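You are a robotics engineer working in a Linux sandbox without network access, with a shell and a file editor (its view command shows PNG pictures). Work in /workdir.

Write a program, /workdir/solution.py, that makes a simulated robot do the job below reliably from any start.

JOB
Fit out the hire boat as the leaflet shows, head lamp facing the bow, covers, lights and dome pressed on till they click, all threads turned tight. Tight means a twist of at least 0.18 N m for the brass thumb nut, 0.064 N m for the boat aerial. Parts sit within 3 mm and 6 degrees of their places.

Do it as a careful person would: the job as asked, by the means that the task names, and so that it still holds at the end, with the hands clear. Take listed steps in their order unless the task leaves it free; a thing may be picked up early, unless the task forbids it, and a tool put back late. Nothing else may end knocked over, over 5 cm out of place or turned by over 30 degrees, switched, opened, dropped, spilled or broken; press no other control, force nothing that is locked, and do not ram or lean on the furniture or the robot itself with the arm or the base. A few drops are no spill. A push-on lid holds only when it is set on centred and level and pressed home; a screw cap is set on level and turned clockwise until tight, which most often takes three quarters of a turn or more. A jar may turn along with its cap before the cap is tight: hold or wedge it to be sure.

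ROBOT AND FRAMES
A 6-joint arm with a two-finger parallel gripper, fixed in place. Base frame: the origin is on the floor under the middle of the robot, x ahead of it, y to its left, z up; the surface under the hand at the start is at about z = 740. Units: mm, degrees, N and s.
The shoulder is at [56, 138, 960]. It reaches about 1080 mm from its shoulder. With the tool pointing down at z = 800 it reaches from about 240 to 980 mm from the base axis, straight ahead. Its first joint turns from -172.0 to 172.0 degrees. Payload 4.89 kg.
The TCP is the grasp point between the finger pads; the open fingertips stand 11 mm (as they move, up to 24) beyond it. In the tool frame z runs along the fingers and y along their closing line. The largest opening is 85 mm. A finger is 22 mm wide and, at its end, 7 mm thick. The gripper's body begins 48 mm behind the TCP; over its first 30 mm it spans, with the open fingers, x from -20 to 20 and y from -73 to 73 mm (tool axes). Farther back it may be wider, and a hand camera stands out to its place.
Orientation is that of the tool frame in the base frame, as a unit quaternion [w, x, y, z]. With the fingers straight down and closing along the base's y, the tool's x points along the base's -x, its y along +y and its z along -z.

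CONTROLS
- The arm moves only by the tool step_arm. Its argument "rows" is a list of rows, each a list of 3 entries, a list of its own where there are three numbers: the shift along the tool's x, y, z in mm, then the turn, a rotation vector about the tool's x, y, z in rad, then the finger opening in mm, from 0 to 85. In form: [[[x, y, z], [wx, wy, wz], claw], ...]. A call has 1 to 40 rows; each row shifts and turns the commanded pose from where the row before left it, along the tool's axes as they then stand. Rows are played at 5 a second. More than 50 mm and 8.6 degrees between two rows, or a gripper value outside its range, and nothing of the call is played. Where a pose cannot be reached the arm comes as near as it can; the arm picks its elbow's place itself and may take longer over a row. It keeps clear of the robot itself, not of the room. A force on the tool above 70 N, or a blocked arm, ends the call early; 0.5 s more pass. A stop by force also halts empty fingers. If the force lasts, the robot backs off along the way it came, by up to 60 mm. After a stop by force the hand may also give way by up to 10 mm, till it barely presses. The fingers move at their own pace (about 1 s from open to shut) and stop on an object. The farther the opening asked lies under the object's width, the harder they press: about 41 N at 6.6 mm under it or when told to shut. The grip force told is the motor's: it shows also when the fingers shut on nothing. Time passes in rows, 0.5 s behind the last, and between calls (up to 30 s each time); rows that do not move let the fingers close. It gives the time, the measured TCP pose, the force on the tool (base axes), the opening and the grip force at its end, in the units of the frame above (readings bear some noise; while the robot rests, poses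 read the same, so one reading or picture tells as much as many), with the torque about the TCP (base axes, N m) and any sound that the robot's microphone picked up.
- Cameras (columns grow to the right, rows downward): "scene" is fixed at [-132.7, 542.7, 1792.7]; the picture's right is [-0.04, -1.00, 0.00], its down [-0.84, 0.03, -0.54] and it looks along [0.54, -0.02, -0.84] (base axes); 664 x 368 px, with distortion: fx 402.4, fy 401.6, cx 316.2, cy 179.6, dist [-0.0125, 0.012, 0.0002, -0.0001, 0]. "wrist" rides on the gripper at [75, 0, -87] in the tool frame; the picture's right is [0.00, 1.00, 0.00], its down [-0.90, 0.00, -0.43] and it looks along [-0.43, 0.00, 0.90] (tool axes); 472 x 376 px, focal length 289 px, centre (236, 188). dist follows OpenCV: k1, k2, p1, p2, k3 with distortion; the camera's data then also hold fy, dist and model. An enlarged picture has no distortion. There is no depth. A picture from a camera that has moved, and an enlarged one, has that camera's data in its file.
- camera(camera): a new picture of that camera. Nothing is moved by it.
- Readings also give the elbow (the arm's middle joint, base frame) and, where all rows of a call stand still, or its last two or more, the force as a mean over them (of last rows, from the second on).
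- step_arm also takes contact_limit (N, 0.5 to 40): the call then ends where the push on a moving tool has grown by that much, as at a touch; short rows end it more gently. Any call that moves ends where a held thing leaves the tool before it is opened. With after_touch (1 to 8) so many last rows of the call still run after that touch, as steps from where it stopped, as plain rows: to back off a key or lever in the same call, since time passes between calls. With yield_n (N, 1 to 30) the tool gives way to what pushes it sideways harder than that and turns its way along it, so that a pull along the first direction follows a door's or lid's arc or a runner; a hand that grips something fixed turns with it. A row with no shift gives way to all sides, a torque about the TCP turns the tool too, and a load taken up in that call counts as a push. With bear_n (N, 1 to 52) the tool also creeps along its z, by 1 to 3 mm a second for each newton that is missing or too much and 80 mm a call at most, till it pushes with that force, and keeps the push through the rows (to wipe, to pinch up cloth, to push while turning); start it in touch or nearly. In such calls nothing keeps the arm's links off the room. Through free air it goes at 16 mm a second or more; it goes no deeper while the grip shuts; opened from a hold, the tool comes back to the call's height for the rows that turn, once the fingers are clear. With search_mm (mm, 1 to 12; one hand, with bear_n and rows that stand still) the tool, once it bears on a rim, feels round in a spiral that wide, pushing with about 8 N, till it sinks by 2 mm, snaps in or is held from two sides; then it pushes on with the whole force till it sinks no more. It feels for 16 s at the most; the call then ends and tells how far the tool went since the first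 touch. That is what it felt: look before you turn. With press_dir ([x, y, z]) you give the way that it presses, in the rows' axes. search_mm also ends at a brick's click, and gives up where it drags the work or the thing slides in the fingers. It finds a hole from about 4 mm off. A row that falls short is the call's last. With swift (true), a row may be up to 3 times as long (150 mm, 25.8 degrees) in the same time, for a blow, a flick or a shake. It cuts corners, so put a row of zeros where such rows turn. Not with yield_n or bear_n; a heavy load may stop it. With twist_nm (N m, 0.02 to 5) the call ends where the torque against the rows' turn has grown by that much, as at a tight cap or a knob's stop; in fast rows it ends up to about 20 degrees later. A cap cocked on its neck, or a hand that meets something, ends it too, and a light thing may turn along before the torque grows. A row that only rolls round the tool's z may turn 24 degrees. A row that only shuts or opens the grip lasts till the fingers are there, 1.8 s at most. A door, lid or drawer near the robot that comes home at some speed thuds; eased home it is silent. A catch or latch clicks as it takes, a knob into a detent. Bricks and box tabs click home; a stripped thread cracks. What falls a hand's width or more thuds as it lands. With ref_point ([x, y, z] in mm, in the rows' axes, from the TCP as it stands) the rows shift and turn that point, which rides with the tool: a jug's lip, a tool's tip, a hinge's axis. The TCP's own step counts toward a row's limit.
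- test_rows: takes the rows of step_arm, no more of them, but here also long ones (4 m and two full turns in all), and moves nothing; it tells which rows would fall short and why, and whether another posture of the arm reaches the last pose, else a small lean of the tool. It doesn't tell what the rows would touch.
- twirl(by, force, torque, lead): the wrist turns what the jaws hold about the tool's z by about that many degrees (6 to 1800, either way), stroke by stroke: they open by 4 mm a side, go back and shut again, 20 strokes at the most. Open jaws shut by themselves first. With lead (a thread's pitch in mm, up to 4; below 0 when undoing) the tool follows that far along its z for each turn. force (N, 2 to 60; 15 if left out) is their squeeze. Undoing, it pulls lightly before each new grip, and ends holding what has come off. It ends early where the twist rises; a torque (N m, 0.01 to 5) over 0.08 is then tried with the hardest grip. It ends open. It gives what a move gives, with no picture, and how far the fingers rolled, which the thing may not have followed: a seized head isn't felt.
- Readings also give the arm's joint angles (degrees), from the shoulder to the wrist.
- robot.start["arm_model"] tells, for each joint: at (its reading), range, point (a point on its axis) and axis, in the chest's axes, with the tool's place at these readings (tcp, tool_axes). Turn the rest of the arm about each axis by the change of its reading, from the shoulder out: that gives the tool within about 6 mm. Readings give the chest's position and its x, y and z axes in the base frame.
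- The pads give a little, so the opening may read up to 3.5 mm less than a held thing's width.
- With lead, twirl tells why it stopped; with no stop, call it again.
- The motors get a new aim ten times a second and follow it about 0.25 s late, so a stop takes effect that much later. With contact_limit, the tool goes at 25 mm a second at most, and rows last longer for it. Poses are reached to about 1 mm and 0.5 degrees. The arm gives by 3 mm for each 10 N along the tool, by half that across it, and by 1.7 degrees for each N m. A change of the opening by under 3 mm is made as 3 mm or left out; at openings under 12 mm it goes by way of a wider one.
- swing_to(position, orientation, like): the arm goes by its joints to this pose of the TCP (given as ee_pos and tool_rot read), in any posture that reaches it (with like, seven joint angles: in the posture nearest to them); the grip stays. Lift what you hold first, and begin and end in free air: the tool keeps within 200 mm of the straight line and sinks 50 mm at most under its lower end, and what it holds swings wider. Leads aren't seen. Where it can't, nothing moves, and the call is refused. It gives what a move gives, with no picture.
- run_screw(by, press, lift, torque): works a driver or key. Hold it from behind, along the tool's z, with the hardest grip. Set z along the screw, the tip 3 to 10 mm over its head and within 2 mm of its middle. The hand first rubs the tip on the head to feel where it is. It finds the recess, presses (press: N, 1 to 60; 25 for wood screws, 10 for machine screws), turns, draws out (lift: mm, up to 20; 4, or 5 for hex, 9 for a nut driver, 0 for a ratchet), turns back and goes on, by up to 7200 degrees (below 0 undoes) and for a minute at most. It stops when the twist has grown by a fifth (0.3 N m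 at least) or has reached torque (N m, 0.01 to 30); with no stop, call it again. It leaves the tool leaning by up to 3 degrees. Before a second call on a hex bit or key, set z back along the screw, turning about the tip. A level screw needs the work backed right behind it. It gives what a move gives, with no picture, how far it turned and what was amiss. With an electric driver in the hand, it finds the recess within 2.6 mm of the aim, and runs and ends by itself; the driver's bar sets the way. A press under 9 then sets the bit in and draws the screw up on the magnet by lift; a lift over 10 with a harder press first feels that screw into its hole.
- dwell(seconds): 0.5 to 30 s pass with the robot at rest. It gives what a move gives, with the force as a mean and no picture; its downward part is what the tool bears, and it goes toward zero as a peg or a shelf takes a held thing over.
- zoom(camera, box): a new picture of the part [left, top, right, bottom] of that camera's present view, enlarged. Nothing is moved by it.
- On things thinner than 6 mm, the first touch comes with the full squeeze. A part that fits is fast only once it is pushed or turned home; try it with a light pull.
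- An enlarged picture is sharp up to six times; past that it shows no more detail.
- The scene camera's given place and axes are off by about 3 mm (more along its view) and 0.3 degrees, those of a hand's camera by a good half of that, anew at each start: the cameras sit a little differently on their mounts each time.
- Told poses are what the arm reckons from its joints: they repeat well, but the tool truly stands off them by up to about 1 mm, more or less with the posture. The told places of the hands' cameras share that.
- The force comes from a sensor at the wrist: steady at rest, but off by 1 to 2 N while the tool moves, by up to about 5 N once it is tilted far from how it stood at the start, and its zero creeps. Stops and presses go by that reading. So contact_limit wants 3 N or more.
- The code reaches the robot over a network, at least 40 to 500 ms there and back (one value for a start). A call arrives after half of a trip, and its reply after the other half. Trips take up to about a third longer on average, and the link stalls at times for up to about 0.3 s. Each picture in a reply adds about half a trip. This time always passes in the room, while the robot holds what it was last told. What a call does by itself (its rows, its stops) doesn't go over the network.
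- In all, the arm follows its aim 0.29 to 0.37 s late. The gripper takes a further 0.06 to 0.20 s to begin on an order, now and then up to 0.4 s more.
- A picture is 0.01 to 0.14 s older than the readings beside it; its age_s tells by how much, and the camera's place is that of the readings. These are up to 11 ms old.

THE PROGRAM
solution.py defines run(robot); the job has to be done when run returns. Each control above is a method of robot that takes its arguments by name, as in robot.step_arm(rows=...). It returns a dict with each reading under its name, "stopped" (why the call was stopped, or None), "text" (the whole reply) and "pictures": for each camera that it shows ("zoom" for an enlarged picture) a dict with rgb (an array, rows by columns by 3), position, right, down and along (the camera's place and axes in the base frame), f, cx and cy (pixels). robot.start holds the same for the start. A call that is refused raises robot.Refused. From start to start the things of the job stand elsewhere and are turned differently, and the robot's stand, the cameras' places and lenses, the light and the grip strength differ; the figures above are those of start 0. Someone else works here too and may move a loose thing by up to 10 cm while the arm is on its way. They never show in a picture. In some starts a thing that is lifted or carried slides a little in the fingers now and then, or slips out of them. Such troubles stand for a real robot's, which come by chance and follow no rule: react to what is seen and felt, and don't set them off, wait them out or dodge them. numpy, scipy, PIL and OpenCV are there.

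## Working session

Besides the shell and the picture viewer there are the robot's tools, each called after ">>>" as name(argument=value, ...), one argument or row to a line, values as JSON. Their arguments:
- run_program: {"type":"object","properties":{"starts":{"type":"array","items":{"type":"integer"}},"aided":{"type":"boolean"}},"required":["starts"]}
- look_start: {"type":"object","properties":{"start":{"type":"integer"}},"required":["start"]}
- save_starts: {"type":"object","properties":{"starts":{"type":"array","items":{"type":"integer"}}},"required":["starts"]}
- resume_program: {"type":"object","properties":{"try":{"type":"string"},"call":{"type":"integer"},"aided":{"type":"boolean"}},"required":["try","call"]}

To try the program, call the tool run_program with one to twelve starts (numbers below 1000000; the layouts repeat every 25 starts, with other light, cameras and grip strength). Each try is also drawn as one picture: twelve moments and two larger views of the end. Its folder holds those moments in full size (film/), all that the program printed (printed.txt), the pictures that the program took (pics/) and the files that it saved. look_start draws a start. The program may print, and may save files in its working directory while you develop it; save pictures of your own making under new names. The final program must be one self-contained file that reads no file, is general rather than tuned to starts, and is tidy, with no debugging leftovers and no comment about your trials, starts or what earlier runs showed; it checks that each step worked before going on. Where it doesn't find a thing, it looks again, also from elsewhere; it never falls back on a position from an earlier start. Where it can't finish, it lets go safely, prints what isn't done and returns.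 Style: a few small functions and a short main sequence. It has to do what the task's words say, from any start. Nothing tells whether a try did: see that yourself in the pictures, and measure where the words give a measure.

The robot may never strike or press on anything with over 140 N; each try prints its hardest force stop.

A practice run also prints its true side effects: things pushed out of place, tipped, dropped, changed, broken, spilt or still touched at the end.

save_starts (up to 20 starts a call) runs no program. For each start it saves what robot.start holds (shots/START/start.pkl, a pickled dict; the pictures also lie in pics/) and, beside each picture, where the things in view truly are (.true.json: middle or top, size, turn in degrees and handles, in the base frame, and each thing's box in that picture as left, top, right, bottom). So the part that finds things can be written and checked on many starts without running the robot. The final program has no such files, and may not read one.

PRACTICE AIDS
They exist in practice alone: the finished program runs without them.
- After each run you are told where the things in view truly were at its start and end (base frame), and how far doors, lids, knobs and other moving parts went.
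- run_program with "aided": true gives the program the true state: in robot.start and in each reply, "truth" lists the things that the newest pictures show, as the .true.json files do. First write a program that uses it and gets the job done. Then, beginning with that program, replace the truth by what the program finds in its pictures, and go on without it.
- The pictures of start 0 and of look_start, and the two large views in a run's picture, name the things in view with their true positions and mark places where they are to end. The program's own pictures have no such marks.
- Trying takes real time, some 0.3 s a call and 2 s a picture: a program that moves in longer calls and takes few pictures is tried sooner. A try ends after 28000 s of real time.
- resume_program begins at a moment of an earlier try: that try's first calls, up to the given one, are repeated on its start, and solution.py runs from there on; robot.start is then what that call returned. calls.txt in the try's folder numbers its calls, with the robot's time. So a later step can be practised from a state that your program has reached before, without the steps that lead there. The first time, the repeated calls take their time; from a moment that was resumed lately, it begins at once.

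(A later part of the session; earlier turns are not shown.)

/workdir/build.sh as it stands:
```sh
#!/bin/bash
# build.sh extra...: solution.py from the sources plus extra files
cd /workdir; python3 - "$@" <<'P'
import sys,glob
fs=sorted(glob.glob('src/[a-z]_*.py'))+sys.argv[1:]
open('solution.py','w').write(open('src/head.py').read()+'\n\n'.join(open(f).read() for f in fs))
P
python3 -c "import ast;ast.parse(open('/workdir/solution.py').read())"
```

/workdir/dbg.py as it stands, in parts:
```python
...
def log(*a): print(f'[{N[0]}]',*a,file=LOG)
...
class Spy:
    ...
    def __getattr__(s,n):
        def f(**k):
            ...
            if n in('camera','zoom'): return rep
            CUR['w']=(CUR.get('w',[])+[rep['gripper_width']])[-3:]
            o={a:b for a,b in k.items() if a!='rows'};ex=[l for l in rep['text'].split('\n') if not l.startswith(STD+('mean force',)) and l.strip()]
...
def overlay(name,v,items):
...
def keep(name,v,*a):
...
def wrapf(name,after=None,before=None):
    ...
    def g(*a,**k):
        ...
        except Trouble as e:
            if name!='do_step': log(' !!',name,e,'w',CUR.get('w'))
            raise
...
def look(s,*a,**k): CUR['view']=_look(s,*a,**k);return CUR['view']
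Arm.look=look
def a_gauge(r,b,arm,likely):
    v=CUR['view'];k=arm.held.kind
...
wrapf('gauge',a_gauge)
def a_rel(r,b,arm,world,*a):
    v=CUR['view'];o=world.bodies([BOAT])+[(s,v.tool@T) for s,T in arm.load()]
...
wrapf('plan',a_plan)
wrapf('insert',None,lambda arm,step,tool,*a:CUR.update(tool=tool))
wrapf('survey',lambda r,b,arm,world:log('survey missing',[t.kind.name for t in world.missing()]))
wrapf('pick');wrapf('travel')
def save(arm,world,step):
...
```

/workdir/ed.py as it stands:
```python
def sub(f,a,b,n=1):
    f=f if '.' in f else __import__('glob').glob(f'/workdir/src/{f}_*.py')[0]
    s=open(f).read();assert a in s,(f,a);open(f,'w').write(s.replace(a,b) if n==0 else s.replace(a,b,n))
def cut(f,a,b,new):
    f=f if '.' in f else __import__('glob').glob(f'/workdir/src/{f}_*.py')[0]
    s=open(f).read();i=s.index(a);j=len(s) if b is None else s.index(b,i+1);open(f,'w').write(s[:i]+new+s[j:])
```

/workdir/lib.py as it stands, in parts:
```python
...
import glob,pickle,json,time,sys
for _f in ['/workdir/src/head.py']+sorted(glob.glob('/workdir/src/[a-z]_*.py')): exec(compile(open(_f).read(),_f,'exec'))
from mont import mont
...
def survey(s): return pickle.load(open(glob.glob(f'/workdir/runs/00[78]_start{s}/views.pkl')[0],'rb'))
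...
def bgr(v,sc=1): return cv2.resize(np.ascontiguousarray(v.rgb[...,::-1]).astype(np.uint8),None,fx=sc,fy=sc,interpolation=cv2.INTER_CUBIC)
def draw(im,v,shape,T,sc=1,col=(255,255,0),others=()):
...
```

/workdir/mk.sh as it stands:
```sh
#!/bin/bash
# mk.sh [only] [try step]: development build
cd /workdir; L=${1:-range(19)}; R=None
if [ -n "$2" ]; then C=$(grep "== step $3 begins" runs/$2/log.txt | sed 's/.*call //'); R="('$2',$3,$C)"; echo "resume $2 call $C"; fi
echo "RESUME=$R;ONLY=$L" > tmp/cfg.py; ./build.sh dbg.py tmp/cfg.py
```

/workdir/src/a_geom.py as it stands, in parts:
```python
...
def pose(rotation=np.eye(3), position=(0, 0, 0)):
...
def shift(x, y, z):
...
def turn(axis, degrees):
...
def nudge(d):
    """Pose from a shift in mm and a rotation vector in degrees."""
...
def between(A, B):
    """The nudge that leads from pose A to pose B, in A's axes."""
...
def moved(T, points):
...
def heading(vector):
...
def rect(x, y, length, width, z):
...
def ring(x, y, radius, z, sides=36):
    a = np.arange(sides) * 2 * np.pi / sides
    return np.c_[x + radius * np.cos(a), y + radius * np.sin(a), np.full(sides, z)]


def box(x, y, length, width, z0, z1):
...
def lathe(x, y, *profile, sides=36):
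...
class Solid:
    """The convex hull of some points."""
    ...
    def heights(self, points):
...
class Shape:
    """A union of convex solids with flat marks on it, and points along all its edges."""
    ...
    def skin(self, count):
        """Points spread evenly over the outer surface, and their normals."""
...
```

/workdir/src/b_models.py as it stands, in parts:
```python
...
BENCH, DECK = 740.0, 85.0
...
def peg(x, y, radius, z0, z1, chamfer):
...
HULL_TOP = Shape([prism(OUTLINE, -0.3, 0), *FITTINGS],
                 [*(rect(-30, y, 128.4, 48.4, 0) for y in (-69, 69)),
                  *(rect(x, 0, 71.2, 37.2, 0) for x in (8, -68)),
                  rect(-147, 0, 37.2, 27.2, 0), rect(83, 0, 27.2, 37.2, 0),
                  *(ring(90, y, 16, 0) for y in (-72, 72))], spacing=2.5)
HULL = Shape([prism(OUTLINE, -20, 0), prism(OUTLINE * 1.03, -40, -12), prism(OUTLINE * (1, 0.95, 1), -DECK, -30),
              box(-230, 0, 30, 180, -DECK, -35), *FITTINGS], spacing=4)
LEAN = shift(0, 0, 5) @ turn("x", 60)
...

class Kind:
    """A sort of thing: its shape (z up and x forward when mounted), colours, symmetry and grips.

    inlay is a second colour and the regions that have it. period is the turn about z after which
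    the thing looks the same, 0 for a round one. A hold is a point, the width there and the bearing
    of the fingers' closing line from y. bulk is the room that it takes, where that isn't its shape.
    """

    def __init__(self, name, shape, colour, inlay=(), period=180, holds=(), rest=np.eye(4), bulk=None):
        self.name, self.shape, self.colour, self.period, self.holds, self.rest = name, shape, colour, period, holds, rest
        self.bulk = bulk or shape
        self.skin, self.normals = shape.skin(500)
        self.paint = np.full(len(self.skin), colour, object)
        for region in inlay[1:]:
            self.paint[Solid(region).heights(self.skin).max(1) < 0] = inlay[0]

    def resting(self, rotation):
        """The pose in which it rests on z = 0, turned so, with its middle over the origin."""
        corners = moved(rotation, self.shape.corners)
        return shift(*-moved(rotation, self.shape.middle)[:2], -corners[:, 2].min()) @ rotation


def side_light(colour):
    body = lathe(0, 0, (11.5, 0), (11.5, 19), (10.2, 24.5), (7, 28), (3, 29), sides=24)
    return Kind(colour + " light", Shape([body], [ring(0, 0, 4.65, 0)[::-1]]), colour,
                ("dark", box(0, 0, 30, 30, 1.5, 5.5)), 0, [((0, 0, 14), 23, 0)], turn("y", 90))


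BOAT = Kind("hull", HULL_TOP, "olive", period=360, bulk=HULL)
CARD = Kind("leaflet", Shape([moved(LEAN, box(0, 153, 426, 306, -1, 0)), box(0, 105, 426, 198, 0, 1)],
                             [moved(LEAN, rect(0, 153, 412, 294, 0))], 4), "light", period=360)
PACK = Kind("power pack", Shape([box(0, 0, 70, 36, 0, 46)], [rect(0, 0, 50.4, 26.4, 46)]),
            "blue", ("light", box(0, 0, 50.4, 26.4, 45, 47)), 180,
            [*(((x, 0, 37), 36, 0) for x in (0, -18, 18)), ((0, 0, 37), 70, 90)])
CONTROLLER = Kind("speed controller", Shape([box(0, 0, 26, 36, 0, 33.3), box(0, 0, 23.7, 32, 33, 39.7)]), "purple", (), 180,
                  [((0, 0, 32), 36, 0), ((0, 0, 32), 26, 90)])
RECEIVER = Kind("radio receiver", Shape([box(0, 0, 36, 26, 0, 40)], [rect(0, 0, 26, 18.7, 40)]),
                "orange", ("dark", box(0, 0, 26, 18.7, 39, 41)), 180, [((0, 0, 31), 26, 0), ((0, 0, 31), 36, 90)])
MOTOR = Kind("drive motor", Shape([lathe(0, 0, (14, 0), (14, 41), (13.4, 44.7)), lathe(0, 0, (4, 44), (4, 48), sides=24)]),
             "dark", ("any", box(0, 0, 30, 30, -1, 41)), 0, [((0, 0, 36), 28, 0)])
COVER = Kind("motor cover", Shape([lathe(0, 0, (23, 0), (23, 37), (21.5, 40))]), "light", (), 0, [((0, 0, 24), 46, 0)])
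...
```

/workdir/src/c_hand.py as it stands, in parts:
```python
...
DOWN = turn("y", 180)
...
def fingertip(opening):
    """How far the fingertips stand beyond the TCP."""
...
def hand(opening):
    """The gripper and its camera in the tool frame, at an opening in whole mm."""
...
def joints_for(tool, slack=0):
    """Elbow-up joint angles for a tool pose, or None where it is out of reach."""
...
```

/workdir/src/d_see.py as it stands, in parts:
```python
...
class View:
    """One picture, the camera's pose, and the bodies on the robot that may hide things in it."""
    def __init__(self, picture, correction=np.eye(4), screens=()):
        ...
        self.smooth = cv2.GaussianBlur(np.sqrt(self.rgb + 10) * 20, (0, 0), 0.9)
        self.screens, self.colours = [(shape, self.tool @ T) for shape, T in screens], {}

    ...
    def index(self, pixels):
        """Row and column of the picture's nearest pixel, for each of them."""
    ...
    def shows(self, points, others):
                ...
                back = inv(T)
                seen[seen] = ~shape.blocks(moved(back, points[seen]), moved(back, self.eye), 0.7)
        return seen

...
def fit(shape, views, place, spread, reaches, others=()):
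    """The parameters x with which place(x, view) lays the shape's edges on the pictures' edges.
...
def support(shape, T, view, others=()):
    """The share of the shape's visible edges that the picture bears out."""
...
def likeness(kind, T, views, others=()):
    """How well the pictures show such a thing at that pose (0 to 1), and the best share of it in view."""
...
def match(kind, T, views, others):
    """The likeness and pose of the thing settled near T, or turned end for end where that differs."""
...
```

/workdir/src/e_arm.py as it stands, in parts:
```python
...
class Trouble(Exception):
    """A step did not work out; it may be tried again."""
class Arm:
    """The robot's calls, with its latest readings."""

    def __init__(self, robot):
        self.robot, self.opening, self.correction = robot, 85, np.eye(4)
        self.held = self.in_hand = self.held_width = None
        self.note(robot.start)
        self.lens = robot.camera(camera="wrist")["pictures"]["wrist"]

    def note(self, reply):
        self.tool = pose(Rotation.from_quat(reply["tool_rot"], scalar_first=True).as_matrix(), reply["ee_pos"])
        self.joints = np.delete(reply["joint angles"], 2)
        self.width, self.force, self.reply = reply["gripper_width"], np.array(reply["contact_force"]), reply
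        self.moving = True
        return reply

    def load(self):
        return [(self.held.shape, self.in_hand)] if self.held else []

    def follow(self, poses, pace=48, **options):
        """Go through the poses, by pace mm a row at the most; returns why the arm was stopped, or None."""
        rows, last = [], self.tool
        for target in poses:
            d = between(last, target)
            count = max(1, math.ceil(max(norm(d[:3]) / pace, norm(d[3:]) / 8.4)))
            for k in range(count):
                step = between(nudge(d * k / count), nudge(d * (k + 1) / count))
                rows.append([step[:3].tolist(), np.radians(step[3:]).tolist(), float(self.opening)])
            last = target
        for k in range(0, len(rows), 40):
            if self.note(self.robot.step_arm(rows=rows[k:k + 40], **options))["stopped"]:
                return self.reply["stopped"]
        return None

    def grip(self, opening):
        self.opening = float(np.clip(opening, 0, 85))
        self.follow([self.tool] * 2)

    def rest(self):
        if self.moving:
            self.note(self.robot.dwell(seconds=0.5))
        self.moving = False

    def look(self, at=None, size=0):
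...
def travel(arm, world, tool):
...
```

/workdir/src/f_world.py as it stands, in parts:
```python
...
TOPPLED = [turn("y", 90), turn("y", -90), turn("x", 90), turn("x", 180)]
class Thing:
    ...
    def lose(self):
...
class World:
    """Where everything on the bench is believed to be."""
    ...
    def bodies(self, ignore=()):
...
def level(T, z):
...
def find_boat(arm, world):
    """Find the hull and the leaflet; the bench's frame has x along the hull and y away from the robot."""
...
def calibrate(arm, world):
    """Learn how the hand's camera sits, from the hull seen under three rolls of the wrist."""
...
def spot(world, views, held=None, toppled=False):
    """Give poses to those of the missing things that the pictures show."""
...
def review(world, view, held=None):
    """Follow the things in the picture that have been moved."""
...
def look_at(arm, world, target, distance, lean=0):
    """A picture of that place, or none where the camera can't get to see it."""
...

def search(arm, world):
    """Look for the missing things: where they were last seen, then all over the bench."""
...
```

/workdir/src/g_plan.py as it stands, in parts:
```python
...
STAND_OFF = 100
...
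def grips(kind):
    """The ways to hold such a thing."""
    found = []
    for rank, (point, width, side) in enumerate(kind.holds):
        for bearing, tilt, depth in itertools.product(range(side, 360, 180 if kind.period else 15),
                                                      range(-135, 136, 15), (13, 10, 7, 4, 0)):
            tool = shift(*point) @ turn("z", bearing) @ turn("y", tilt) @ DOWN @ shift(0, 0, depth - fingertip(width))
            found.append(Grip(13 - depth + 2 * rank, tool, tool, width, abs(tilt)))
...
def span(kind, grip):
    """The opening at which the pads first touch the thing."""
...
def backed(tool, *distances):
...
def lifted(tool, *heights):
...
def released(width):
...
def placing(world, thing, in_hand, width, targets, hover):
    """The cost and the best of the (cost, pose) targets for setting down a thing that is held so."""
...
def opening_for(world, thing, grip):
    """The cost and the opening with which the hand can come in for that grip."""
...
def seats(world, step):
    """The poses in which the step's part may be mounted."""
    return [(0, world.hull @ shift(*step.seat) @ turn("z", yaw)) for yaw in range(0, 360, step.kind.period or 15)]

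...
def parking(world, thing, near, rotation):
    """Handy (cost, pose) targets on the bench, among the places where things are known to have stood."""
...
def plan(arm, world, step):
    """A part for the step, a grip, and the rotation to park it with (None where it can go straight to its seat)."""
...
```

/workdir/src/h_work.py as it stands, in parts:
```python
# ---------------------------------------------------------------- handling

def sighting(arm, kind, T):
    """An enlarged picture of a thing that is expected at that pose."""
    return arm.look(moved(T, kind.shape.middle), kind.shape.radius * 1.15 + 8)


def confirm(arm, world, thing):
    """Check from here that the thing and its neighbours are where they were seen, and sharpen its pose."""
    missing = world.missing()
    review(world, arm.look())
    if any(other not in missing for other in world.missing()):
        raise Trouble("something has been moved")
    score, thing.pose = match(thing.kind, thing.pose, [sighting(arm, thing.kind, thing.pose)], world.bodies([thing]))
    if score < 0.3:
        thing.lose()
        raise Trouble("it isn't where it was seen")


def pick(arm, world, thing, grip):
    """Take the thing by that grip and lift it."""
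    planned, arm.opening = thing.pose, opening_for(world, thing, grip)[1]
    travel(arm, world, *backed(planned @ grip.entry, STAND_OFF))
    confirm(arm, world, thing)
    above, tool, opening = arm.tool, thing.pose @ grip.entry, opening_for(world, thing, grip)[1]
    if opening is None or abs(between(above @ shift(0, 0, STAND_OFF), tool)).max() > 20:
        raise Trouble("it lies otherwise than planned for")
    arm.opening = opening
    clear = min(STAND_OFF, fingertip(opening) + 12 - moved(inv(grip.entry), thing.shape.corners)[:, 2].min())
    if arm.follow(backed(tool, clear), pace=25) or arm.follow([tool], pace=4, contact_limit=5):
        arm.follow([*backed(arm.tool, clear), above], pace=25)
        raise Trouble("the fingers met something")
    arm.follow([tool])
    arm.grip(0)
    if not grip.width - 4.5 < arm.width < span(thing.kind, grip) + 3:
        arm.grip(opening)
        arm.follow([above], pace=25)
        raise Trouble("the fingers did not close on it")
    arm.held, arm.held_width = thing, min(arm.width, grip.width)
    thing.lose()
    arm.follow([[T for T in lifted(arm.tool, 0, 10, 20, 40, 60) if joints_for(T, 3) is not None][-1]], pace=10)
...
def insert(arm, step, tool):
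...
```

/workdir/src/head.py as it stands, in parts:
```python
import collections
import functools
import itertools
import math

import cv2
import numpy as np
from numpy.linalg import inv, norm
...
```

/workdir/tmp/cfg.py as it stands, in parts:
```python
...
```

View /workdir/tmp/m.png

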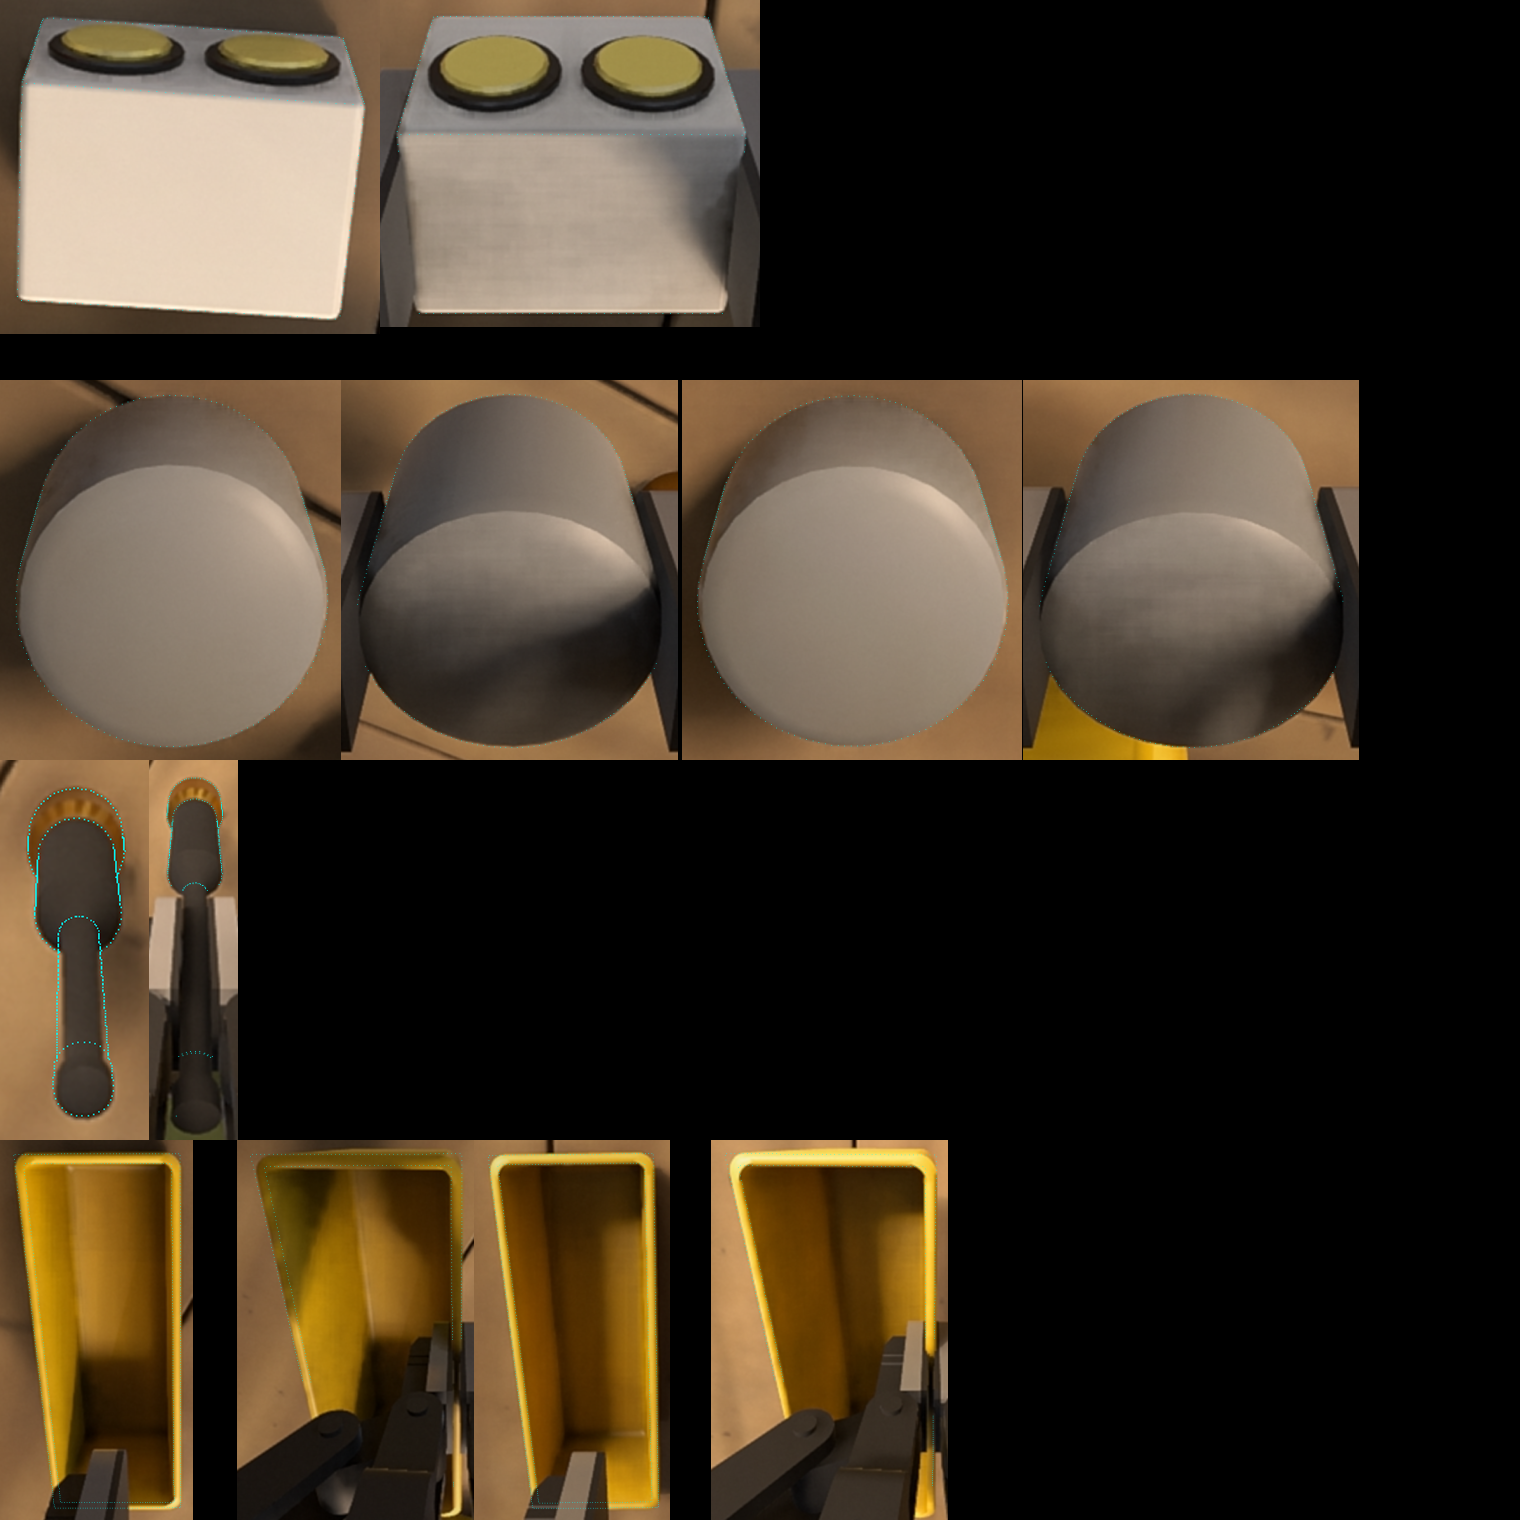

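```bash
cd /workdir && python3 - <<'P'
from ed import *
sub('a','a = np.arange(sides) * 2 * np.pi / sides','a = (np.arange(sides) + 0.5) * 2 * np.pi / sides')
cut('b','class Kind:',None,'''class Kind:
    """A sort of thing: its shape (z up and x forward when mounted), colours, symmetry and grips.

    inlay is a second colour and the regions that have it. period is the turn about z after which
    the thing looks the same, 0 for a round one. A hold is the bearing of the fingers' closing line
    from y, a point in axes turned by that, and the width there. bulk is the room that the thing
    takes, where that isn't its shape.
    """

    def __init__(self, name, shape, colour, inlay=(), period=180, holds=(), rest=np.eye(4), bulk=None):
        self.name, self.shape, self.colour, self.period, self.holds, self.rest = name, shape, colour, period, holds, rest
        self.bulk = bulk or shape
        self.skin, self.normals = shape.skin(500)
        self.paint = np.full(len(self.skin), colour, object)
        for region in inlay[1:]:
            self.paint[Solid(region).heights(self.skin).max(1) < 0] = inlay[0]

    def resting(self, rotation):
        """The pose in which it lies flat on z = 0, turned about so, with its middle over the origin."""
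        planes = Solid(moved(rotation, self.shape.corners - self.shape.middle)).planes
        *normal, depth = min(planes[planes[:, 2] < -0.5], key=lambda plane: plane[3] / plane[2])
        flat = pose(Rotation.align_vectors([(0, 0, -1)], [normal])[0].as_matrix()) @ rotation
        return shift(0, 0, -depth) @ flat @ shift(*-self.shape.middle)


def side_light(colour):
    body = lathe(0, 0, (11.5, 0), (11.5, 19), (10.2, 24.5), (7, 28), (3, 29), sides=24)
    return Kind(colour + " light", Shape([body], [ring(0, 0, 4.65, 0)[::-1]]), colour,
                ("dark", box(0, 0, 30, 30, 1.5, 5.5)), 0, [(0, (0, 0, 16), 23)], turn("y", 90))


BOAT = Kind("hull", HULL_TOP, "olive", period=360, bulk=HULL)
CARD = Kind("leaflet", Shape([moved(LEAN, box(0, 153, 426, 306, -1, 0)), box(0, 105, 426, 198, 0, 1)],
                             [moved(LEAN, rect(0, 153, 412, 294, 0))], 4), "light", period=360)
PACK = Kind("power pack", Shape([box(0, 0, 70, 36, 0, 46)], [rect(0, 0, 50.4, 26.4, 46)]),
            "blue", ("light", box(0, 0, 50.4, 26.4, 45, 47)), 180,
            [*((0, (x, 0, 37), 36) for x in (0, -18, 18)), (90, (0, 0, 37), 70)])
CONTROLLER = Kind("speed controller", Shape([box(0, 0, 26, 36, 0, 33.6), box(0, 0, 23.7, 32, 33, 40.3)]), "purple", (), 180,
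                  [(0, (0, 0, 32), 36), (90, (0, 0, 32), 26)])
RECEIVER = Kind("radio receiver", Shape([box(0, 0, 36, 26, 0, 40)], [rect(0, 0, 26, 18.7, 40)]),
                "orange", ("dark", box(0, 0, 26, 18.7, 39, 41)), 180, [(0, (0, 0, 33), 26), (90, (0, 0, 33), 36)])
MOTOR = Kind("drive motor", Shape([lathe(0, 0, (14, 0), (14, 41), (13.4, 44.7)), lathe(0, 0, (4, 44), (4, 48), sides=24)]),
             "dark", ("any", box(0, 0, 30, 30, -1, 41)), 0, [(0, (0, 0, 42), 28)])
COVER = Kind("motor cover", Shape([lathe(0, 0, (23.05, 0), (23.05, 37.1), (20.5, 40))], [ring(0, 0, 23.05, 37.1)]),
             "light", (), 0, [(0, (0, 0, 26), 46)])
COWL = Kind("cowl", Shape([np.r_[box(5, 0, 300, 54, 0, 9), rect(-5.5, 0, 279, 54, 32)], peg(-126, 0, 4.6, 31, 42, 1.3)],
                          [ring(x, 0, 4.1, 32) for x in (85, -85)], 2), "dark", (), 360, [(0, (x, 0, 19), 54) for x in (-10, -25, 10)])
HANDLE = Kind("handle", Shape([box(0, 0, 196, 24, 32, 42), *(lathe(x, 0, (10.7, 0), (10.7, 33), sides=24) for x in (-85, 85))],
                              [rect(0, 0, 100, 24, 42), *(ring(x, 0, 4.4, 42) for x in (-85, 85))]),
              "dark", ("metal", box(-75, 0, 50, 30, -1, 43), box(75, 0, 50, 30, -1, 43)), 180,
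              [(0, (x, 0, 37), 24) for x in (-10, -25, 15)])
NUT = Kind("thumb nut", Shape([lathe(0, 0, (14.5, 4), (14.5, 17)), lathe(0, 0, (8, 0), (8, 5))], [ring(0, 0, 3.25, 17)]),
           "brass", (), 0, [(0, (0, 0, 16), 29.3)])
AERIAL = Kind("aerial", Shape([lathe(0, 0, (12.1, 0), (11.9, 16), (9.2, 20.7), sides=24),
                               lathe(0, 0, (9.2, 20), (8.9, 69), (3.6, 82), sides=24),
                               lathe(0, 0, (3.6, 80), (3.2, 147), sides=12),
                               lathe(0, 0, (3.2, 146), (4.4, 150), (4.4, 153), (2.4, 155), sides=12)]),
              "dark", ("any", box(0, 0, 30, 30, -1, 20.5)), 0, [(0, (0, 0, 112), 8), (0, (0, 0, 45), 18)])
HOPPER = Kind("hopper", Shape([np.r_[rect(0, 0, 120.5, 43, 0), rect(0, 0, 129.4, 49.4, 55)]], [rect(0, 0, 124.4, 44.4, 55)]),
              "yellow", (), 180, [*((0, (0, y, 47), 2.9) for y in (-23, 23)), (0, (0, 0, 47), 49.4),
                                  *((90, (0, y, 47), 2.9) for y in (-63, 63))],
              bulk=Shape([*(np.r_[rect(0, 20.3 * n, 120.5, 2.5, 0), rect(0, 23.5 * n, 129.4, 2.5, 55)] for n in (-1, 1)),
                          *(np.r_[rect(59 * n, 0, 2.5, 43, 0), rect(63.5 * n, 0, 2.5, 49.4, 55)] for n in (-1, 1)),
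                          box(0, 0, 120.5, 43, 0, 2.5)]))
LAMP = Kind("head lamp", Shape([box(0, 0, 29.1, 41.8, 0, 30.6)]), "light", (), 180, [(0, (0, 0, 21), 42)])
LENSES = Shape([moved(shift(0, y, 16) @ turn("y", 90), lathe(0, 0, (8.6, 14.5), (8.6, 15.7), sides=24)) for y in (-10, 10)])
GREEN, RED = side_light("green"), side_light("red")
DOME = Kind("dome", Shape([lathe(0, 0, (18, 0), (18, 15), (16, 20), (11, 23), (4, 24))]), "light", (), 0, [(0, (0, 0, 15), 36)])

# The leaflet's steps: the part, its seat on the hull, how far above the seat it first engages, and how it is fixed.
Step = collections.namedtuple("Step", "kind seat entry click twist", defaults=(False, 0))
STEPS = [Step(PACK, (8, 0, -22), 22), Step(PACK, (-68, 0, -22), 22),
         Step(CONTROLLER, (83, 0, -16), 16), Step(RECEIVER, (-147, 0, -16), 16),
         Step(MOTOR, (-178, 68, -16), 24), Step(MOTOR, (-178, -68, -16), 24),
         Step(COVER, (-178, 68, 0), 32, click=True), Step(COVER, (-178, -68, 0), 32, click=True),
         Step(COWL, (-30, 0, 0), 90), Step(HANDLE, (-30, 0, 32.5), 58),
         Step(NUT, (55, 0, 74.5), 16, twist=0.18), Step(NUT, (-115, 0, 74.5), 16, twist=0.18),
         Step(AERIAL, (-207, 0, 0), 14, twist=0.064),
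         Step(HOPPER, (-30, 69, -25), 25), Step(HOPPER, (-30, -69, -25), 25),
         Step(LAMP, (178, 0, 0), 12, click=True),
         Step(GREEN, (90, -72, 0), 11, click=True), Step(RED, (90, 72, 0), 11, click=True),
         Step(DOME, (-156, 0, 32.5), 10, click=True)]
''')
sub('g','''    for rank, (point, width, side) in enumerate(kind.holds):''','''    for rank, (side, point, width) in enumerate(kind.holds):''')
sub('g','''tool = shift(*point) @ turn("z", bearing) @ turn("y", tilt)''','''tool = turn("z", bearing) @ shift(*point) @ turn("y", tilt)''')
sub('g','''    return [(0, world.hull @ shift(*step.seat) @ turn("z", yaw)) for yaw in range(0, 360, step.kind.period or 15)]''',
'''    period = 360 if step.kind is LAMP else step.kind.period or 15
    return [(0, world.hull @ shift(*step.seat) @ turn("z", yaw)) for yaw in range(0, 360, period)]''')
sub('d','self.screens, self.colours = [(shape, self.tool @ T) for shape, T in screens], {}','self.screens, self.margin, self.colours = [(shape, self.tool @ T) for shape, T in screens], 0.7, {}')
sub('d','moved(back, self.eye), 0.7)','moved(back, self.eye), self.margin)')
cut('e','    def __init__(self, robot):','    def rest(','''    def __init__(self, robot):
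        self.robot, self.opening, self.correction, self.clicked = robot, 85, np.eye(4), False
        self.held = self.hold = self.in_hand = None
        self.note(robot.start)
        self.lens = robot.camera(camera="wrist")["pictures"]["wrist"]

    def note(self, reply):
        """Take in a reply's readings; returns why the call was stopped, or None."""
        self.tool = pose(Rotation.from_quat(reply["tool_rot"], scalar_first=True).as_matrix(), reply["ee_pos"])
        self.joints, self.width, self.moving = np.delete(reply["joint angles"], 2), reply["gripper_width"], True
        self.clicked |= bool(re.search("heard:.*(snap|click)", reply.get("text", "")))
        if self.held and ("left the tool" in (reply.get("stopped") or "") or self.width < 0.45 * self.hold.width):
            self.held.last_seen, self.held = np.r_[self.tool[:2, 3], BENCH], None
            raise Trouble("it slipped out of the fingers")
        return reply.get("stopped")

    def load(self):
        return [(self.held.shape, self.in_hand)] if self.held else []

    def follow(self, poses, pace=48, **options):
        """Go through the poses, by pace mm a row at the most; returns why the arm was stopped, or None."""
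        rows, last = [], self.tool
        for target in poses:
            d = between(last, target)
            count = max(1, math.ceil(max(norm(d[:3]) / pace, norm(d[3:]) / 8.4)))
            for k in range(count):
                step = between(nudge(d * k / count), nudge(d * (k + 1) / count))
                rows.append([step[:3].tolist(), np.radians(step[3:]).tolist(), float(self.opening)])
            last = target
        stops = (self.note(self.robot.step_arm(rows=rows[k:k + 40], **options)) for k in range(0, len(rows), 40))
        return next(filter(None, stops), None)

    def grip(self, opening):
        self.opening = float(np.clip(opening, 0, 85))
        self.follow([self.tool] * 2)

    def bear(self, force, **options):
        """Push straight down with that force."""
        self.follow([self.tool] * 5, bear_n=force, press_dir=(-self.tool[2, :3]).tolist(), **options)

''')
sub('src/head.py','import math\n','import math\nimport re\n')
cut('f','def search(',None,'''def search(arm, world, kinds):
    """Look for things that have just gone missing and for those of the kinds: near at first, then everywhere."""
    def wanted():
        return [thing for thing in world.missing() if thing.last_seen is not None or thing.kind in kinds]
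    places = [(thing.last_seen, distance, lean) for distance, lean in ((400, 0), (320, 30))
              for thing in wanted() if thing.last_seen is not None]
    places += [(moved(world.area, (u, v, 10)), 400, 0) for v, sign in ((-190, 1), (190, -1), (0, 1))
               for u in np.linspace(-520, 520, 5) * sign if u or v]
    for place in places:
        for view in look_at(arm, world, *place) if wanted() else ():
            review(world, view)
            if any(thing.last_seen is not None for thing in world.missing()):
                spot(world, [view], toppled=True)
    for thing in world.missing():
        thing.last_seen = None
''')
open('src/h_work.py','w').write('''# ---------------------------------------------------------------- handling

SLIDES = [(0, 0, 0), (0, 6, 0), (0, 12, 0), (6, 2, 0), (-6, 2, 0), (0, 3, 10), (0, 3, -10)]


def sighting(arm, kind, T):
    """An enlarged picture of a thing that is expected at that pose."""
    return arm.look(moved(T, kind.shape.middle), kind.shape.radius * 1.15 + 8)


def confirm(arm, world, thing):
    """Check from here that the thing and its neighbours are where they were seen, and sharpen its pose."""
    missing = world.missing()
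    review(world, arm.look())
    if any(other not in missing for other in world.missing()):
        raise Trouble("something has been moved")
    score, thing.pose = match(thing.kind, thing.pose, [sighting(arm, thing.kind, thing.pose)], world.bodies([thing]))
    if score < 0.3:
        thing.lose()
        raise Trouble("it isn't where it was seen")


def pick(arm, world, thing, grip):
    """Take the thing by that grip and lift it."""
    planned, arm.opening = thing.pose, opening_for(world, thing, grip)[1]
    travel(arm, world, *backed(planned @ grip.entry, STAND_OFF))
    confirm(arm, world, thing)
    above, tool, opening = arm.tool, thing.pose @ grip.entry, opening_for(world, thing, grip)[1]
    if opening is None or abs(between(above @ shift(0, 0, STAND_OFF), tool)).max() > 20:
        raise Trouble("it lies otherwise than planned for")
    arm.opening = opening
    clear = min(STAND_OFF, fingertip(opening) + 12 - moved(inv(grip.entry), thing.shape.corners)[:, 2].min())
    if arm.follow(backed(tool, clear), pace=25) or arm.follow([tool], pace=4, contact_limit=5):
        arm.follow([*backed(arm.tool, clear), above], pace=25)
        raise Trouble("the fingers met something")
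    arm.follow([tool])
    arm.grip(0)
    if not max(grip.width - 4.5, 1) < arm.width < span(thing.kind, grip) + 3:
        arm.grip(opening)
        arm.follow([above], pace=25)
        raise Trouble("the fingers did not close on it")
    arm.held, arm.hold, arm.in_hand = thing, grip, inv(grip.tool)
    thing.lose()
    arm.follow([[T for T in lifted(arm.tool, 0, 10, 20, 40, 60) if joints_for(T, 3) is not None][-1]], pace=10)
    view = gauge(arm, [] if np.allclose(grip.entry, grip.tool) else [inv(grip.entry)])
    if thing.kind is LAMP:
        face_lamp(arm, view)


def gauge(arm, also=()):
    """Measure in a picture how the thing sits in the fingers; it may also sit in one of the given poses."""
    shape, pads = arm.held.kind.shape, shift(0, 0, fingertip(arm.width) - 8)
    view, roll = sighting(arm, arm.held.kind, arm.tool @ arm.in_hand), 0.02 if arm.hold.width > 5 else 2

    def fitted(start, pitch, handicap):
        def place(x, _=None):
            return view.tool @ pads @ nudge(x) @ inv(pads) @ start
        T = place(fit(shape, [view], place, (4, 0.5, 3, roll, pitch, 0.02), (4, 3, 2, 1.5, 1)))
        return support(shape, T, view) - handicap, inv(view.tool) @ T
    fits = [(0.3, arm.in_hand), *(fitted(start, pitch, pitch / 150) for start in (arm.in_hand, *also) for pitch in (0.01, 5))]
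    if max(score for score, _ in fits) < 0.75:
        fits += [fitted(pads @ nudge((x, 0, z, 0, pitch, 0)) @ inv(pads) @ arm.in_hand, 5, 0.1) for x, z, pitch in SLIDES[1:]]
    arm.in_hand = max(fits, key=lambda pair: pair[0])[1]
    return view


def face_lamp(arm, view):
    """Tell the held lamp's front from its back by whether the camera sees the lenses."""
    turned_to_camera = moved(inv(view.tool @ arm.in_hand), view.eye)[0] > 0
    if not turned_to_camera:
        arm.in_hand = arm.in_hand @ turn("z", 180)
    if support(LENSES, view.tool @ arm.in_hand, view) < 0.4:
        arm.in_hand = arm.in_hand @ turn("z", 180)


def relocate(arm, world):
    """Fit the hull anew to a picture from here, which takes out the arm's own errors."""
    view, hull = arm.look(), level(world.hull, BENCH + DECK)
    view.margin, others = 2.5, world.bodies([BOAT]) + [(shape, view.tool @ T) for shape, T in arm.load()]
    x = fit(HULL_TOP, [view], lambda x, _: hull @ nudge(x), (1, 1, 0.3, 0.05, 0.05, 0.4), (4, 3, 2, 1.5), others)
    world.hull = hull @ nudge(x)
    if support(HULL_TOP, world.hull, view, others) < 0.4:
        raise Trouble("the hull isn't where it was seen")


def let_go(arm):
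    arm.held = None
    arm.grip(released(arm.hold.width))


def withdraw(arm):
    arm.follow(backed(arm.tool, 25), pace=10)
    arm.follow(backed(arm.tool, 55))


def bring(arm, world, targets, hover):
    """Carry the held thing to that height over the best of the targets, and return that target."""
    for in_hand in (arm.in_hand, inv(arm.hold.tool)):
        target = placing(world, arm.held, in_hand, arm.hold.width, targets, hover)[1]
        if target is not None and abs(between(in_hand, arm.in_hand)).max() < 5:
            travel(arm, world, *lifted(target @ inv(arm.in_hand), hover))
            return target
    raise Trouble("it can't be set down as it is held")


def park(arm, world, rotation):
    """Set the held thing down on the bench, turned like that."""
    thing = arm.held
    target = bring(arm, world, parking(world, thing, thing.last_seen, rotation), 30)
    gauge(arm)
    tool = target @ inv(arm.in_hand)
    arm.follow(lifted(tool, 6), pace=10)
    arm.follow(lifted(tool, -4), pace=1, contact_limit=3)
    thing.pose = target
    let_go(arm)
    withdraw(arm)


def align(arm, world, seat, height):
    """Bring the held part to that height over its seat; returns the tool's pose with the part seated."""
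    for _ in range(4):
        gauge(arm)
        relocate(arm, world)
        tool = world.hull @ seat @ inv(arm.in_hand)
        error = between(arm.tool @ arm.in_hand, shift(0, 0, height) @ world.hull @ seat)
        arm.follow(lifted(tool, height), pace=10)
        if norm(error[:2]) < 0.6 and abs(error[2]) < 3 and norm(error[3:]) < 0.8:
            break
    return tool


def lower(arm, tool, slack):
    """Whether the tool gets down to within slack of that pose, feeling for the way in where the part bears early."""
    arm.follow(lifted(tool, -3), pace=3, contact_limit=5)
    for _ in range(2):
        if arm.tool[2, 3] > tool[2, 3] + slack:
            arm.bear(10, search_mm=3.5)
            arm.bear(1)
            arm.follow(lifted(arm.tool, tool[2, 3] - 3 - arm.tool[2, 3]), pace=2, contact_limit=5)
    return arm.tool[2, 3] < tool[2, 3] + slack


def upright_at(arm, point):
    """The tool's pose at that point with the fingers straight down, headed as they are now."""
    return shift(*point) @ turn("z", heading(arm.tool[:, 1]) - 90) @ DOWN


def press(arm, forces):
    """Push ever harder till a click is heard, then ease off."""
    for force in forces:
        if not arm.clicked:
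            arm.bear(force)
    arm.bear(1)


def click(arm, world, thing):
    """Press the part home: while it is held, then if need be with the fingertips on its top."""
    press(arm, (16, 24, 32))
    let_go(arm)
    withdraw(arm)
    tool = upright_at(arm, moved(world.hull @ thing.seat, (0, 0, thing.shape.high[2] + fingertip(0))))
    for _ in range(2):
        if not arm.clicked:
            arm.grip(0)
            arm.follow(lifted(tool, 12), pace=20)
            arm.follow(lifted(tool, -4), pace=2, contact_limit=5)
            press(arm, (30, 42, 52, 52))
            withdraw(arm)
            relocate(arm, world)
    if not arm.clicked:
        raise Trouble("no click was heard")


def tighten(arm, twist):
    """Turn the part, from straight above its axis, till the twist rises at once on a further try."""
    axis = moved(arm.tool @ arm.in_hand, (0, 0, inv(arm.in_hand)[2, 3]))
    let_go(arm)
    arm.follow([upright_at(arm, axis)], pace=2)
    for _ in range(8):
        reply = arm.robot.twirl(by=1080, force=20, torque=1.5 * twist, lead=0.8)
        tight = "twist" in (arm.note(reply) or "") and reply["fingers rolled"] < 60
        if tight:
            break
    let_go(arm)
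    withdraw(arm)
    if not tight:
        raise Trouble("it doesn't get tight")


def mount(arm, world, step):
    """Put the held part on its seat and fix it there."""
    thing, hover = arm.held, step.entry + 25
    seat = inv(world.hull) @ bring(arm, world, seats(world, step), hover)
    for _ in range(3):
        tool, arm.clicked = align(arm, world, seat, step.entry + 6), False
        if lower(arm, tool, 7.5 if step.twist else 4.5 if step.click else 3):
            break
        arm.follow(lifted(arm.tool, tool[2, 3] + hover - arm.tool[2, 3]), pace=8)
    else:
        raise Trouble("it doesn't go in")
    thing.seat = seat
    if step.twist:
        tighten(arm, step.twist)
    elif step.click:
        click(arm, world, thing)
    else:
        let_go(arm)
        withdraw(arm)


def do_step(arm, world, step):
    """Find the step's part, set it down within easy reach if need be, and mount it."""
    for _ in range(10):
        try:
            if arm.held:
                park(arm, world, arm.tool @ arm.in_hand)
            search(arm, world, [step.kind])
            thing, grip, rotation = plan(arm, world, step)
            pick(arm, world, thing, grip)
            if rotation is None:
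                return mount(arm, world, step)
            park(arm, world, rotation)
        except Trouble as trouble:
            print(f"{step.kind.name}: {trouble}")
            if sum(thing.seat is not None for thing in world.things) > STEPS.index(step):
                raise
    raise Trouble("too many tries")


def run(robot):
    arm, world = Arm(robot), World()
    find_boat(arm, world)
    calibrate(arm, world)
    survey(arm, world)
    search(arm, world, [step.kind for step in STEPS])
    for step in STEPS:
        do_step(arm, world, step)
''')
sub('h','SLIDES = [(0, 0, 0), (0, 6, 0)','SLIDES = [(0, 6, 0)');sub('h','SLIDES[1:]','SLIDES')
cut('dbg.py','def a_gauge(','def a_rel(','''def a_gauge(r,b,arm,*also):
    v=CUR['view'];k=arm.held.kind;P=shift(0,0,fingertip(arm.width)-8);d=between(P,arm.in_hand@inv(b)@P);su=support(k.shape,v.tool@arm.in_hand,v)
    if also or abs(d).max()>.8 or su<.6: log('  gauge'+'*'*len(also),d,f'sup {su:.2f} w {arm.width}')
    overlay('hand',v,[(k.shape,v.tool@arm.in_hand,())]);keep('hand',v,k.name,b,arm.in_hand,arm.width,bool(also))
wrapf('gauge',a_gauge,lambda arm,*a:arm.in_hand)
def a_lamp(r,b,arm,v): log('  lamp',[round(support(LENSES,v.tool@b@turn('z',a),v),2) for a in (0,180)],'lens dir',arm.in_hand[0,0].round());overlay('lens',v,[(LENSES,v.tool@arm.in_hand,())])
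wrapf('face_lamp',a_lamp,lambda arm,v:arm.in_hand)
def a_mount(r,b,arm,world,step):
    T=world.hull@b.seat;v=sighting(arm,b.kind,T);o=world.bodies([b]);x=fit(b.kind.shape,[v],lambda x,_:shift(*x)@T,(3,3,3),(3,2,1.5,1),o)
    log('  seated',x,'like %.2f %.2f'%(likeness(b.kind,T,[v],o)[0],likeness(b.kind,shift(*x)@T,[v],o)[0]));overlay('seat',v,[(b.kind.shape,shift(*x)@T,o)]);keep('seat',v,b.kind.name,T)
wrapf('mount',a_mount,lambda arm,*a:arm.held)
def a_search(r,b,arm,world,k):
    if N[0]>b: log('  searched',N[0]-b,'calls; missing',[t.kind.name for t in world.missing()])
wrapf('search',a_search,lambda *a:N[0])
''')
sub('dbg.py',"wrapf('insert',None,lambda arm,step,tool,*a:CUR.update(tool=tool))","wrapf('lower',None,lambda arm,tool,*a:CUR.update(tool=tool))")
sub('dbg.py',"wrapf('pick');wrapf('travel')","wrapf('pick');wrapf('park')")
sub('dbg.py',"if name!='do_step': log(' !!'","if name!='do_step' and not hasattr(e,'x'): e.x=1;log(' !!'")
sub('dbg.py',"            CUR['w']=","            if n=='twirl' and 'keys' not in CUR: CUR['keys']=1;print(list(rep))\n            CUR['w']=")
P
grep -n "fingers rolled" -r runs/012_start0/*.txt | head -2; python3 - <<'P'
import sys;sys.path.insert(0,'/workdir')
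from lib import *
for k in (PACK,AERIAL,HANDLE,HOPPER,COWL,GREEN,DOME,NUT,MOTOR,BOAT,CARD):
    print(k.name,[ (lambda T:(round(T[2,2],3),round(moved(T,k.shape.corners)[:,2].min(),2),round(abs(T[2,1]),2)))(k.resting(R)) for R in [np.eye(4),*TOPPLED]])
P
```

```text
runs/012_start0/log.txt:30:[298]     twirl {'by': 1800, 'force': 20, 'torque': 0.0896, 'lead': 0.8} dz=2.6 F [0.3, -0.4, 0.2] M [0.06, 0.02, -0.03] w 13.3 | None | fingers rolled: 1050.0 / strokes: 7
runs/012_start0/log.txt:31:[299]     twirl {'by': 1800, 'force': 20, 'torque': 0.0896, 'lead': 0.8} dz=2.7 F [0.5, 0.0, -0.1] M [0.01, 0.07, -0.02] w 13.3 | the twist at the wrist rose to the torque asked for | fingers rolled: 39.0 / strokes: 2
power pack [(np.float64(1.0), np.float64(0.0), np.float64(0.0)), (np.float64(0.0), np.float64(0.0), np.float64(0.0)), (np.float64(0.0), np.float64(0.0), np.float64(0.0)), (np.float64(0.0), np.float64(0.0), np.float64(1.0)), (np.float64(-1.0), np.float64(0.0), np.float64(0.0))]
aerial [(np.float64(1.0), np.float64(0.0), np.float64(0.0)), (np.float64(-0.055), np.float64(-0.0), np.float64(0.0)), (np.float64(-0.055), np.float64(-0.0), np.float64(0.0)), (np.float64(-0.055), np.float64(-0.0), np.float64(1.0)), (np.float64(-1.0), np.float64(0.0), np.float64(0.0))]
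handle [(np.float64(1.0), np.float64(0.0), np.float64(0.0)), (np.float64(0.075), np.float64(-0.0), np.float64(0.0)), (np.float64(0.075), np.float64(-0.0), np.float64(0.0)), (np.float64(0.043), np.float64(-0.0), np.float64(1.0)), (np.float64(-1.0), np.float64(0.0), np.float64(0.0))]
hopper [(np.float64(1.0), np.float64(0.0), np.float64(0.0)), (np.float64(0.081), np.float64(-0.0), np.float64(0.0)), (np.float64(0.081), np.float64(-0.0), np.float64(0.0)), (np.float64(0.058), np.float64(-0.0), np.float64(1.0)), (np.float64(-1.0), np.float64(0.0), np.float64(0.0))]
cowl [(np.float64(1.0), np.float64(0.0), np.float64(0.0)), (np.float64(-0.674), np.float64(-0.0), np.float64(0.0)), (np.float64(0.0), np.float64(0.0), np.float64(0.0)), (np.float64(0.0), np.float64(0.0), np.float64(1.0)), (np.float64(-0.999), np.float64(-0.0), np.float64(0.0))]
green light [(np.float64(1.0), np.float64(0.0), np.float64(0.0)), (np.float64(0.0), np.float64(0.0), np.float64(0.0)), (np.float64(0.0), np.float64(0.0), np.float64(0.0)), (np.float64(0.0), np.float64(0.0), np.float64(1.0)), (np.float64(-1.0), np.float64(0.0), np.float64(0.0))]
dome [(np.float64(1.0), np.float64(0.0), np.float64(0.0)), (np.float64(0.0), np.float64(-0.0), np.float64(0.0)), (np.float64(0.0), np.float64(-0.0), np.float64(0.0)), (np.float64(0.0), np.float64(-0.0), np.float64(1.0)), (np.float64(-1.0), np.float64(0.0), np.float64(0.0))]
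thumb nut [(np.float64(1.0), np.float64(0.0), np.float64(0.0)), (np.float64(0.0), np.float64(-0.0), np.float64(0.0)), (np.float64(0.0), np.float64(-0.0), np.float64(0.0)), (np.float64(0.0), np.float64(-0.0), np.float64(1.0)), (np.float64(-1.0), np.float64(0.0), np.float64(0.0))]
drive motor [(np.float64(1.0), np.float64(0.0), np.float64(0.0)), (np.float64(0.0), np.float64(0.0), np.float64(0.0)), (np.float64(0.0), np.float64(0.0), np.float64(0.0)), (np.float64(0.0), np.float64(0.0), np.float64(1.0)), (np.float64(-1.0), np.float64(0.0), np.float64(0.0))]
hull [(np.float64(1.0), np.float64(0.0), np.float64(0.0)), (np.float64(0.0), np.float64(0.0), np.float64(0.0)), (np.float64(-0.771), np.float64(-0.0), np.float64(0.0)), (np.float64(-0.754), np.float64(-0.0), np.float64(0.66)), (np.float64(-1.0), np.float64(0.0), np.float64(0.0))]
leaflet [(np.float64(1.0), np.float64(0.0), np.float64(0.0)), (np.float64(0.0), np.float64(0.0), np.float64(0.0)), (np.float64(0.0), np.float64(0.0), np.float64(0.0)), (np.float64(-0.5), np.float64(-0.0), np.float64(0.87)), (np.float64(-0.866), np.float64(-0.0), np.float64(0.5))]
```

```bash
cd /workdir && python3 - <<'P'
from ed import *
sub('h','''tight = "twist" in (arm.note(reply) or "") and reply["fingers rolled"] < 60''','''tight = "twist" in (arm.note(reply) or "") and float(re.search(r"rolled: (\\S+)", reply["text"])[1]) < 60''')
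P
cat > t2.py <<'P'
from lib import *
d=pickle.load(open('runs/012_start0/dat/0379_hand.pkl','rb'));v=View(d[0],d[1],[(hand(42),np.eye(4))])
T=v.tool@d[3];x=fit(LAMP.shape,[v],lambda x,_:T@nudge(x),(3,3,3,.01,.01,.01),(4,3,2,1));T=T@nudge(x);print(x)
for a in (0,180): print(moved(inv(T@turn('z',a)),v.eye)[0],support(LENSES,T@turn('z',a),v))
if moved(inv(T),v.eye)[0]<0: T=T@turn('z',180)
best=max((support(Shape([moved(shift(0,y*s,z)@turn('y',90),lathe(0,0,(r,14.5),(r,h),sides=24)) for s in (-1,1)]),T,v),y,z,r,h) for y in (9.5,10,10.5) for z in (15,16,17,18,19) for r in (8,8.5,9) for h in (15.2,16));print(best)
im=draw(bgr(v,2),v,LENSES,T,2);cv2.imwrite('tmp/m.png',im[130:420,200:740])
P
python3 t2.py
```

```text
[ 0.12  0.1  -0.17  0.   -0.   -0.  ]
-73.78784035945557 0.08488986
73.78784035945557 0.82058316
(np.float32(0.9844911), 10, 17, 9, 15.2)
```

View /workdir/tmp/m.png

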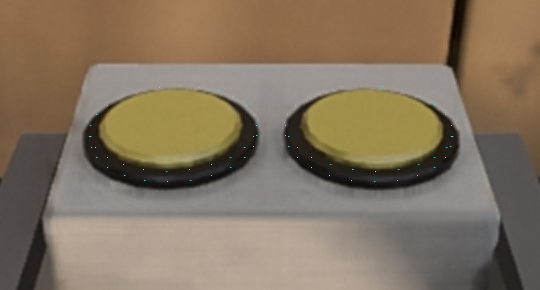

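```bash
cd /workdir && python3 - <<'P'
from ed import *
sub('b','shift(0, y, 16) @ turn("y", 90), lathe(0, 0, (8.6, 14.5), (8.6, 15.7), sides=24)','shift(0, y, 17) @ turn("y", 90), lathe(0, 0, (9, 14.5), (9, 15.2), sides=24)')
P
./mk.sh
```

```text
(no output)
```

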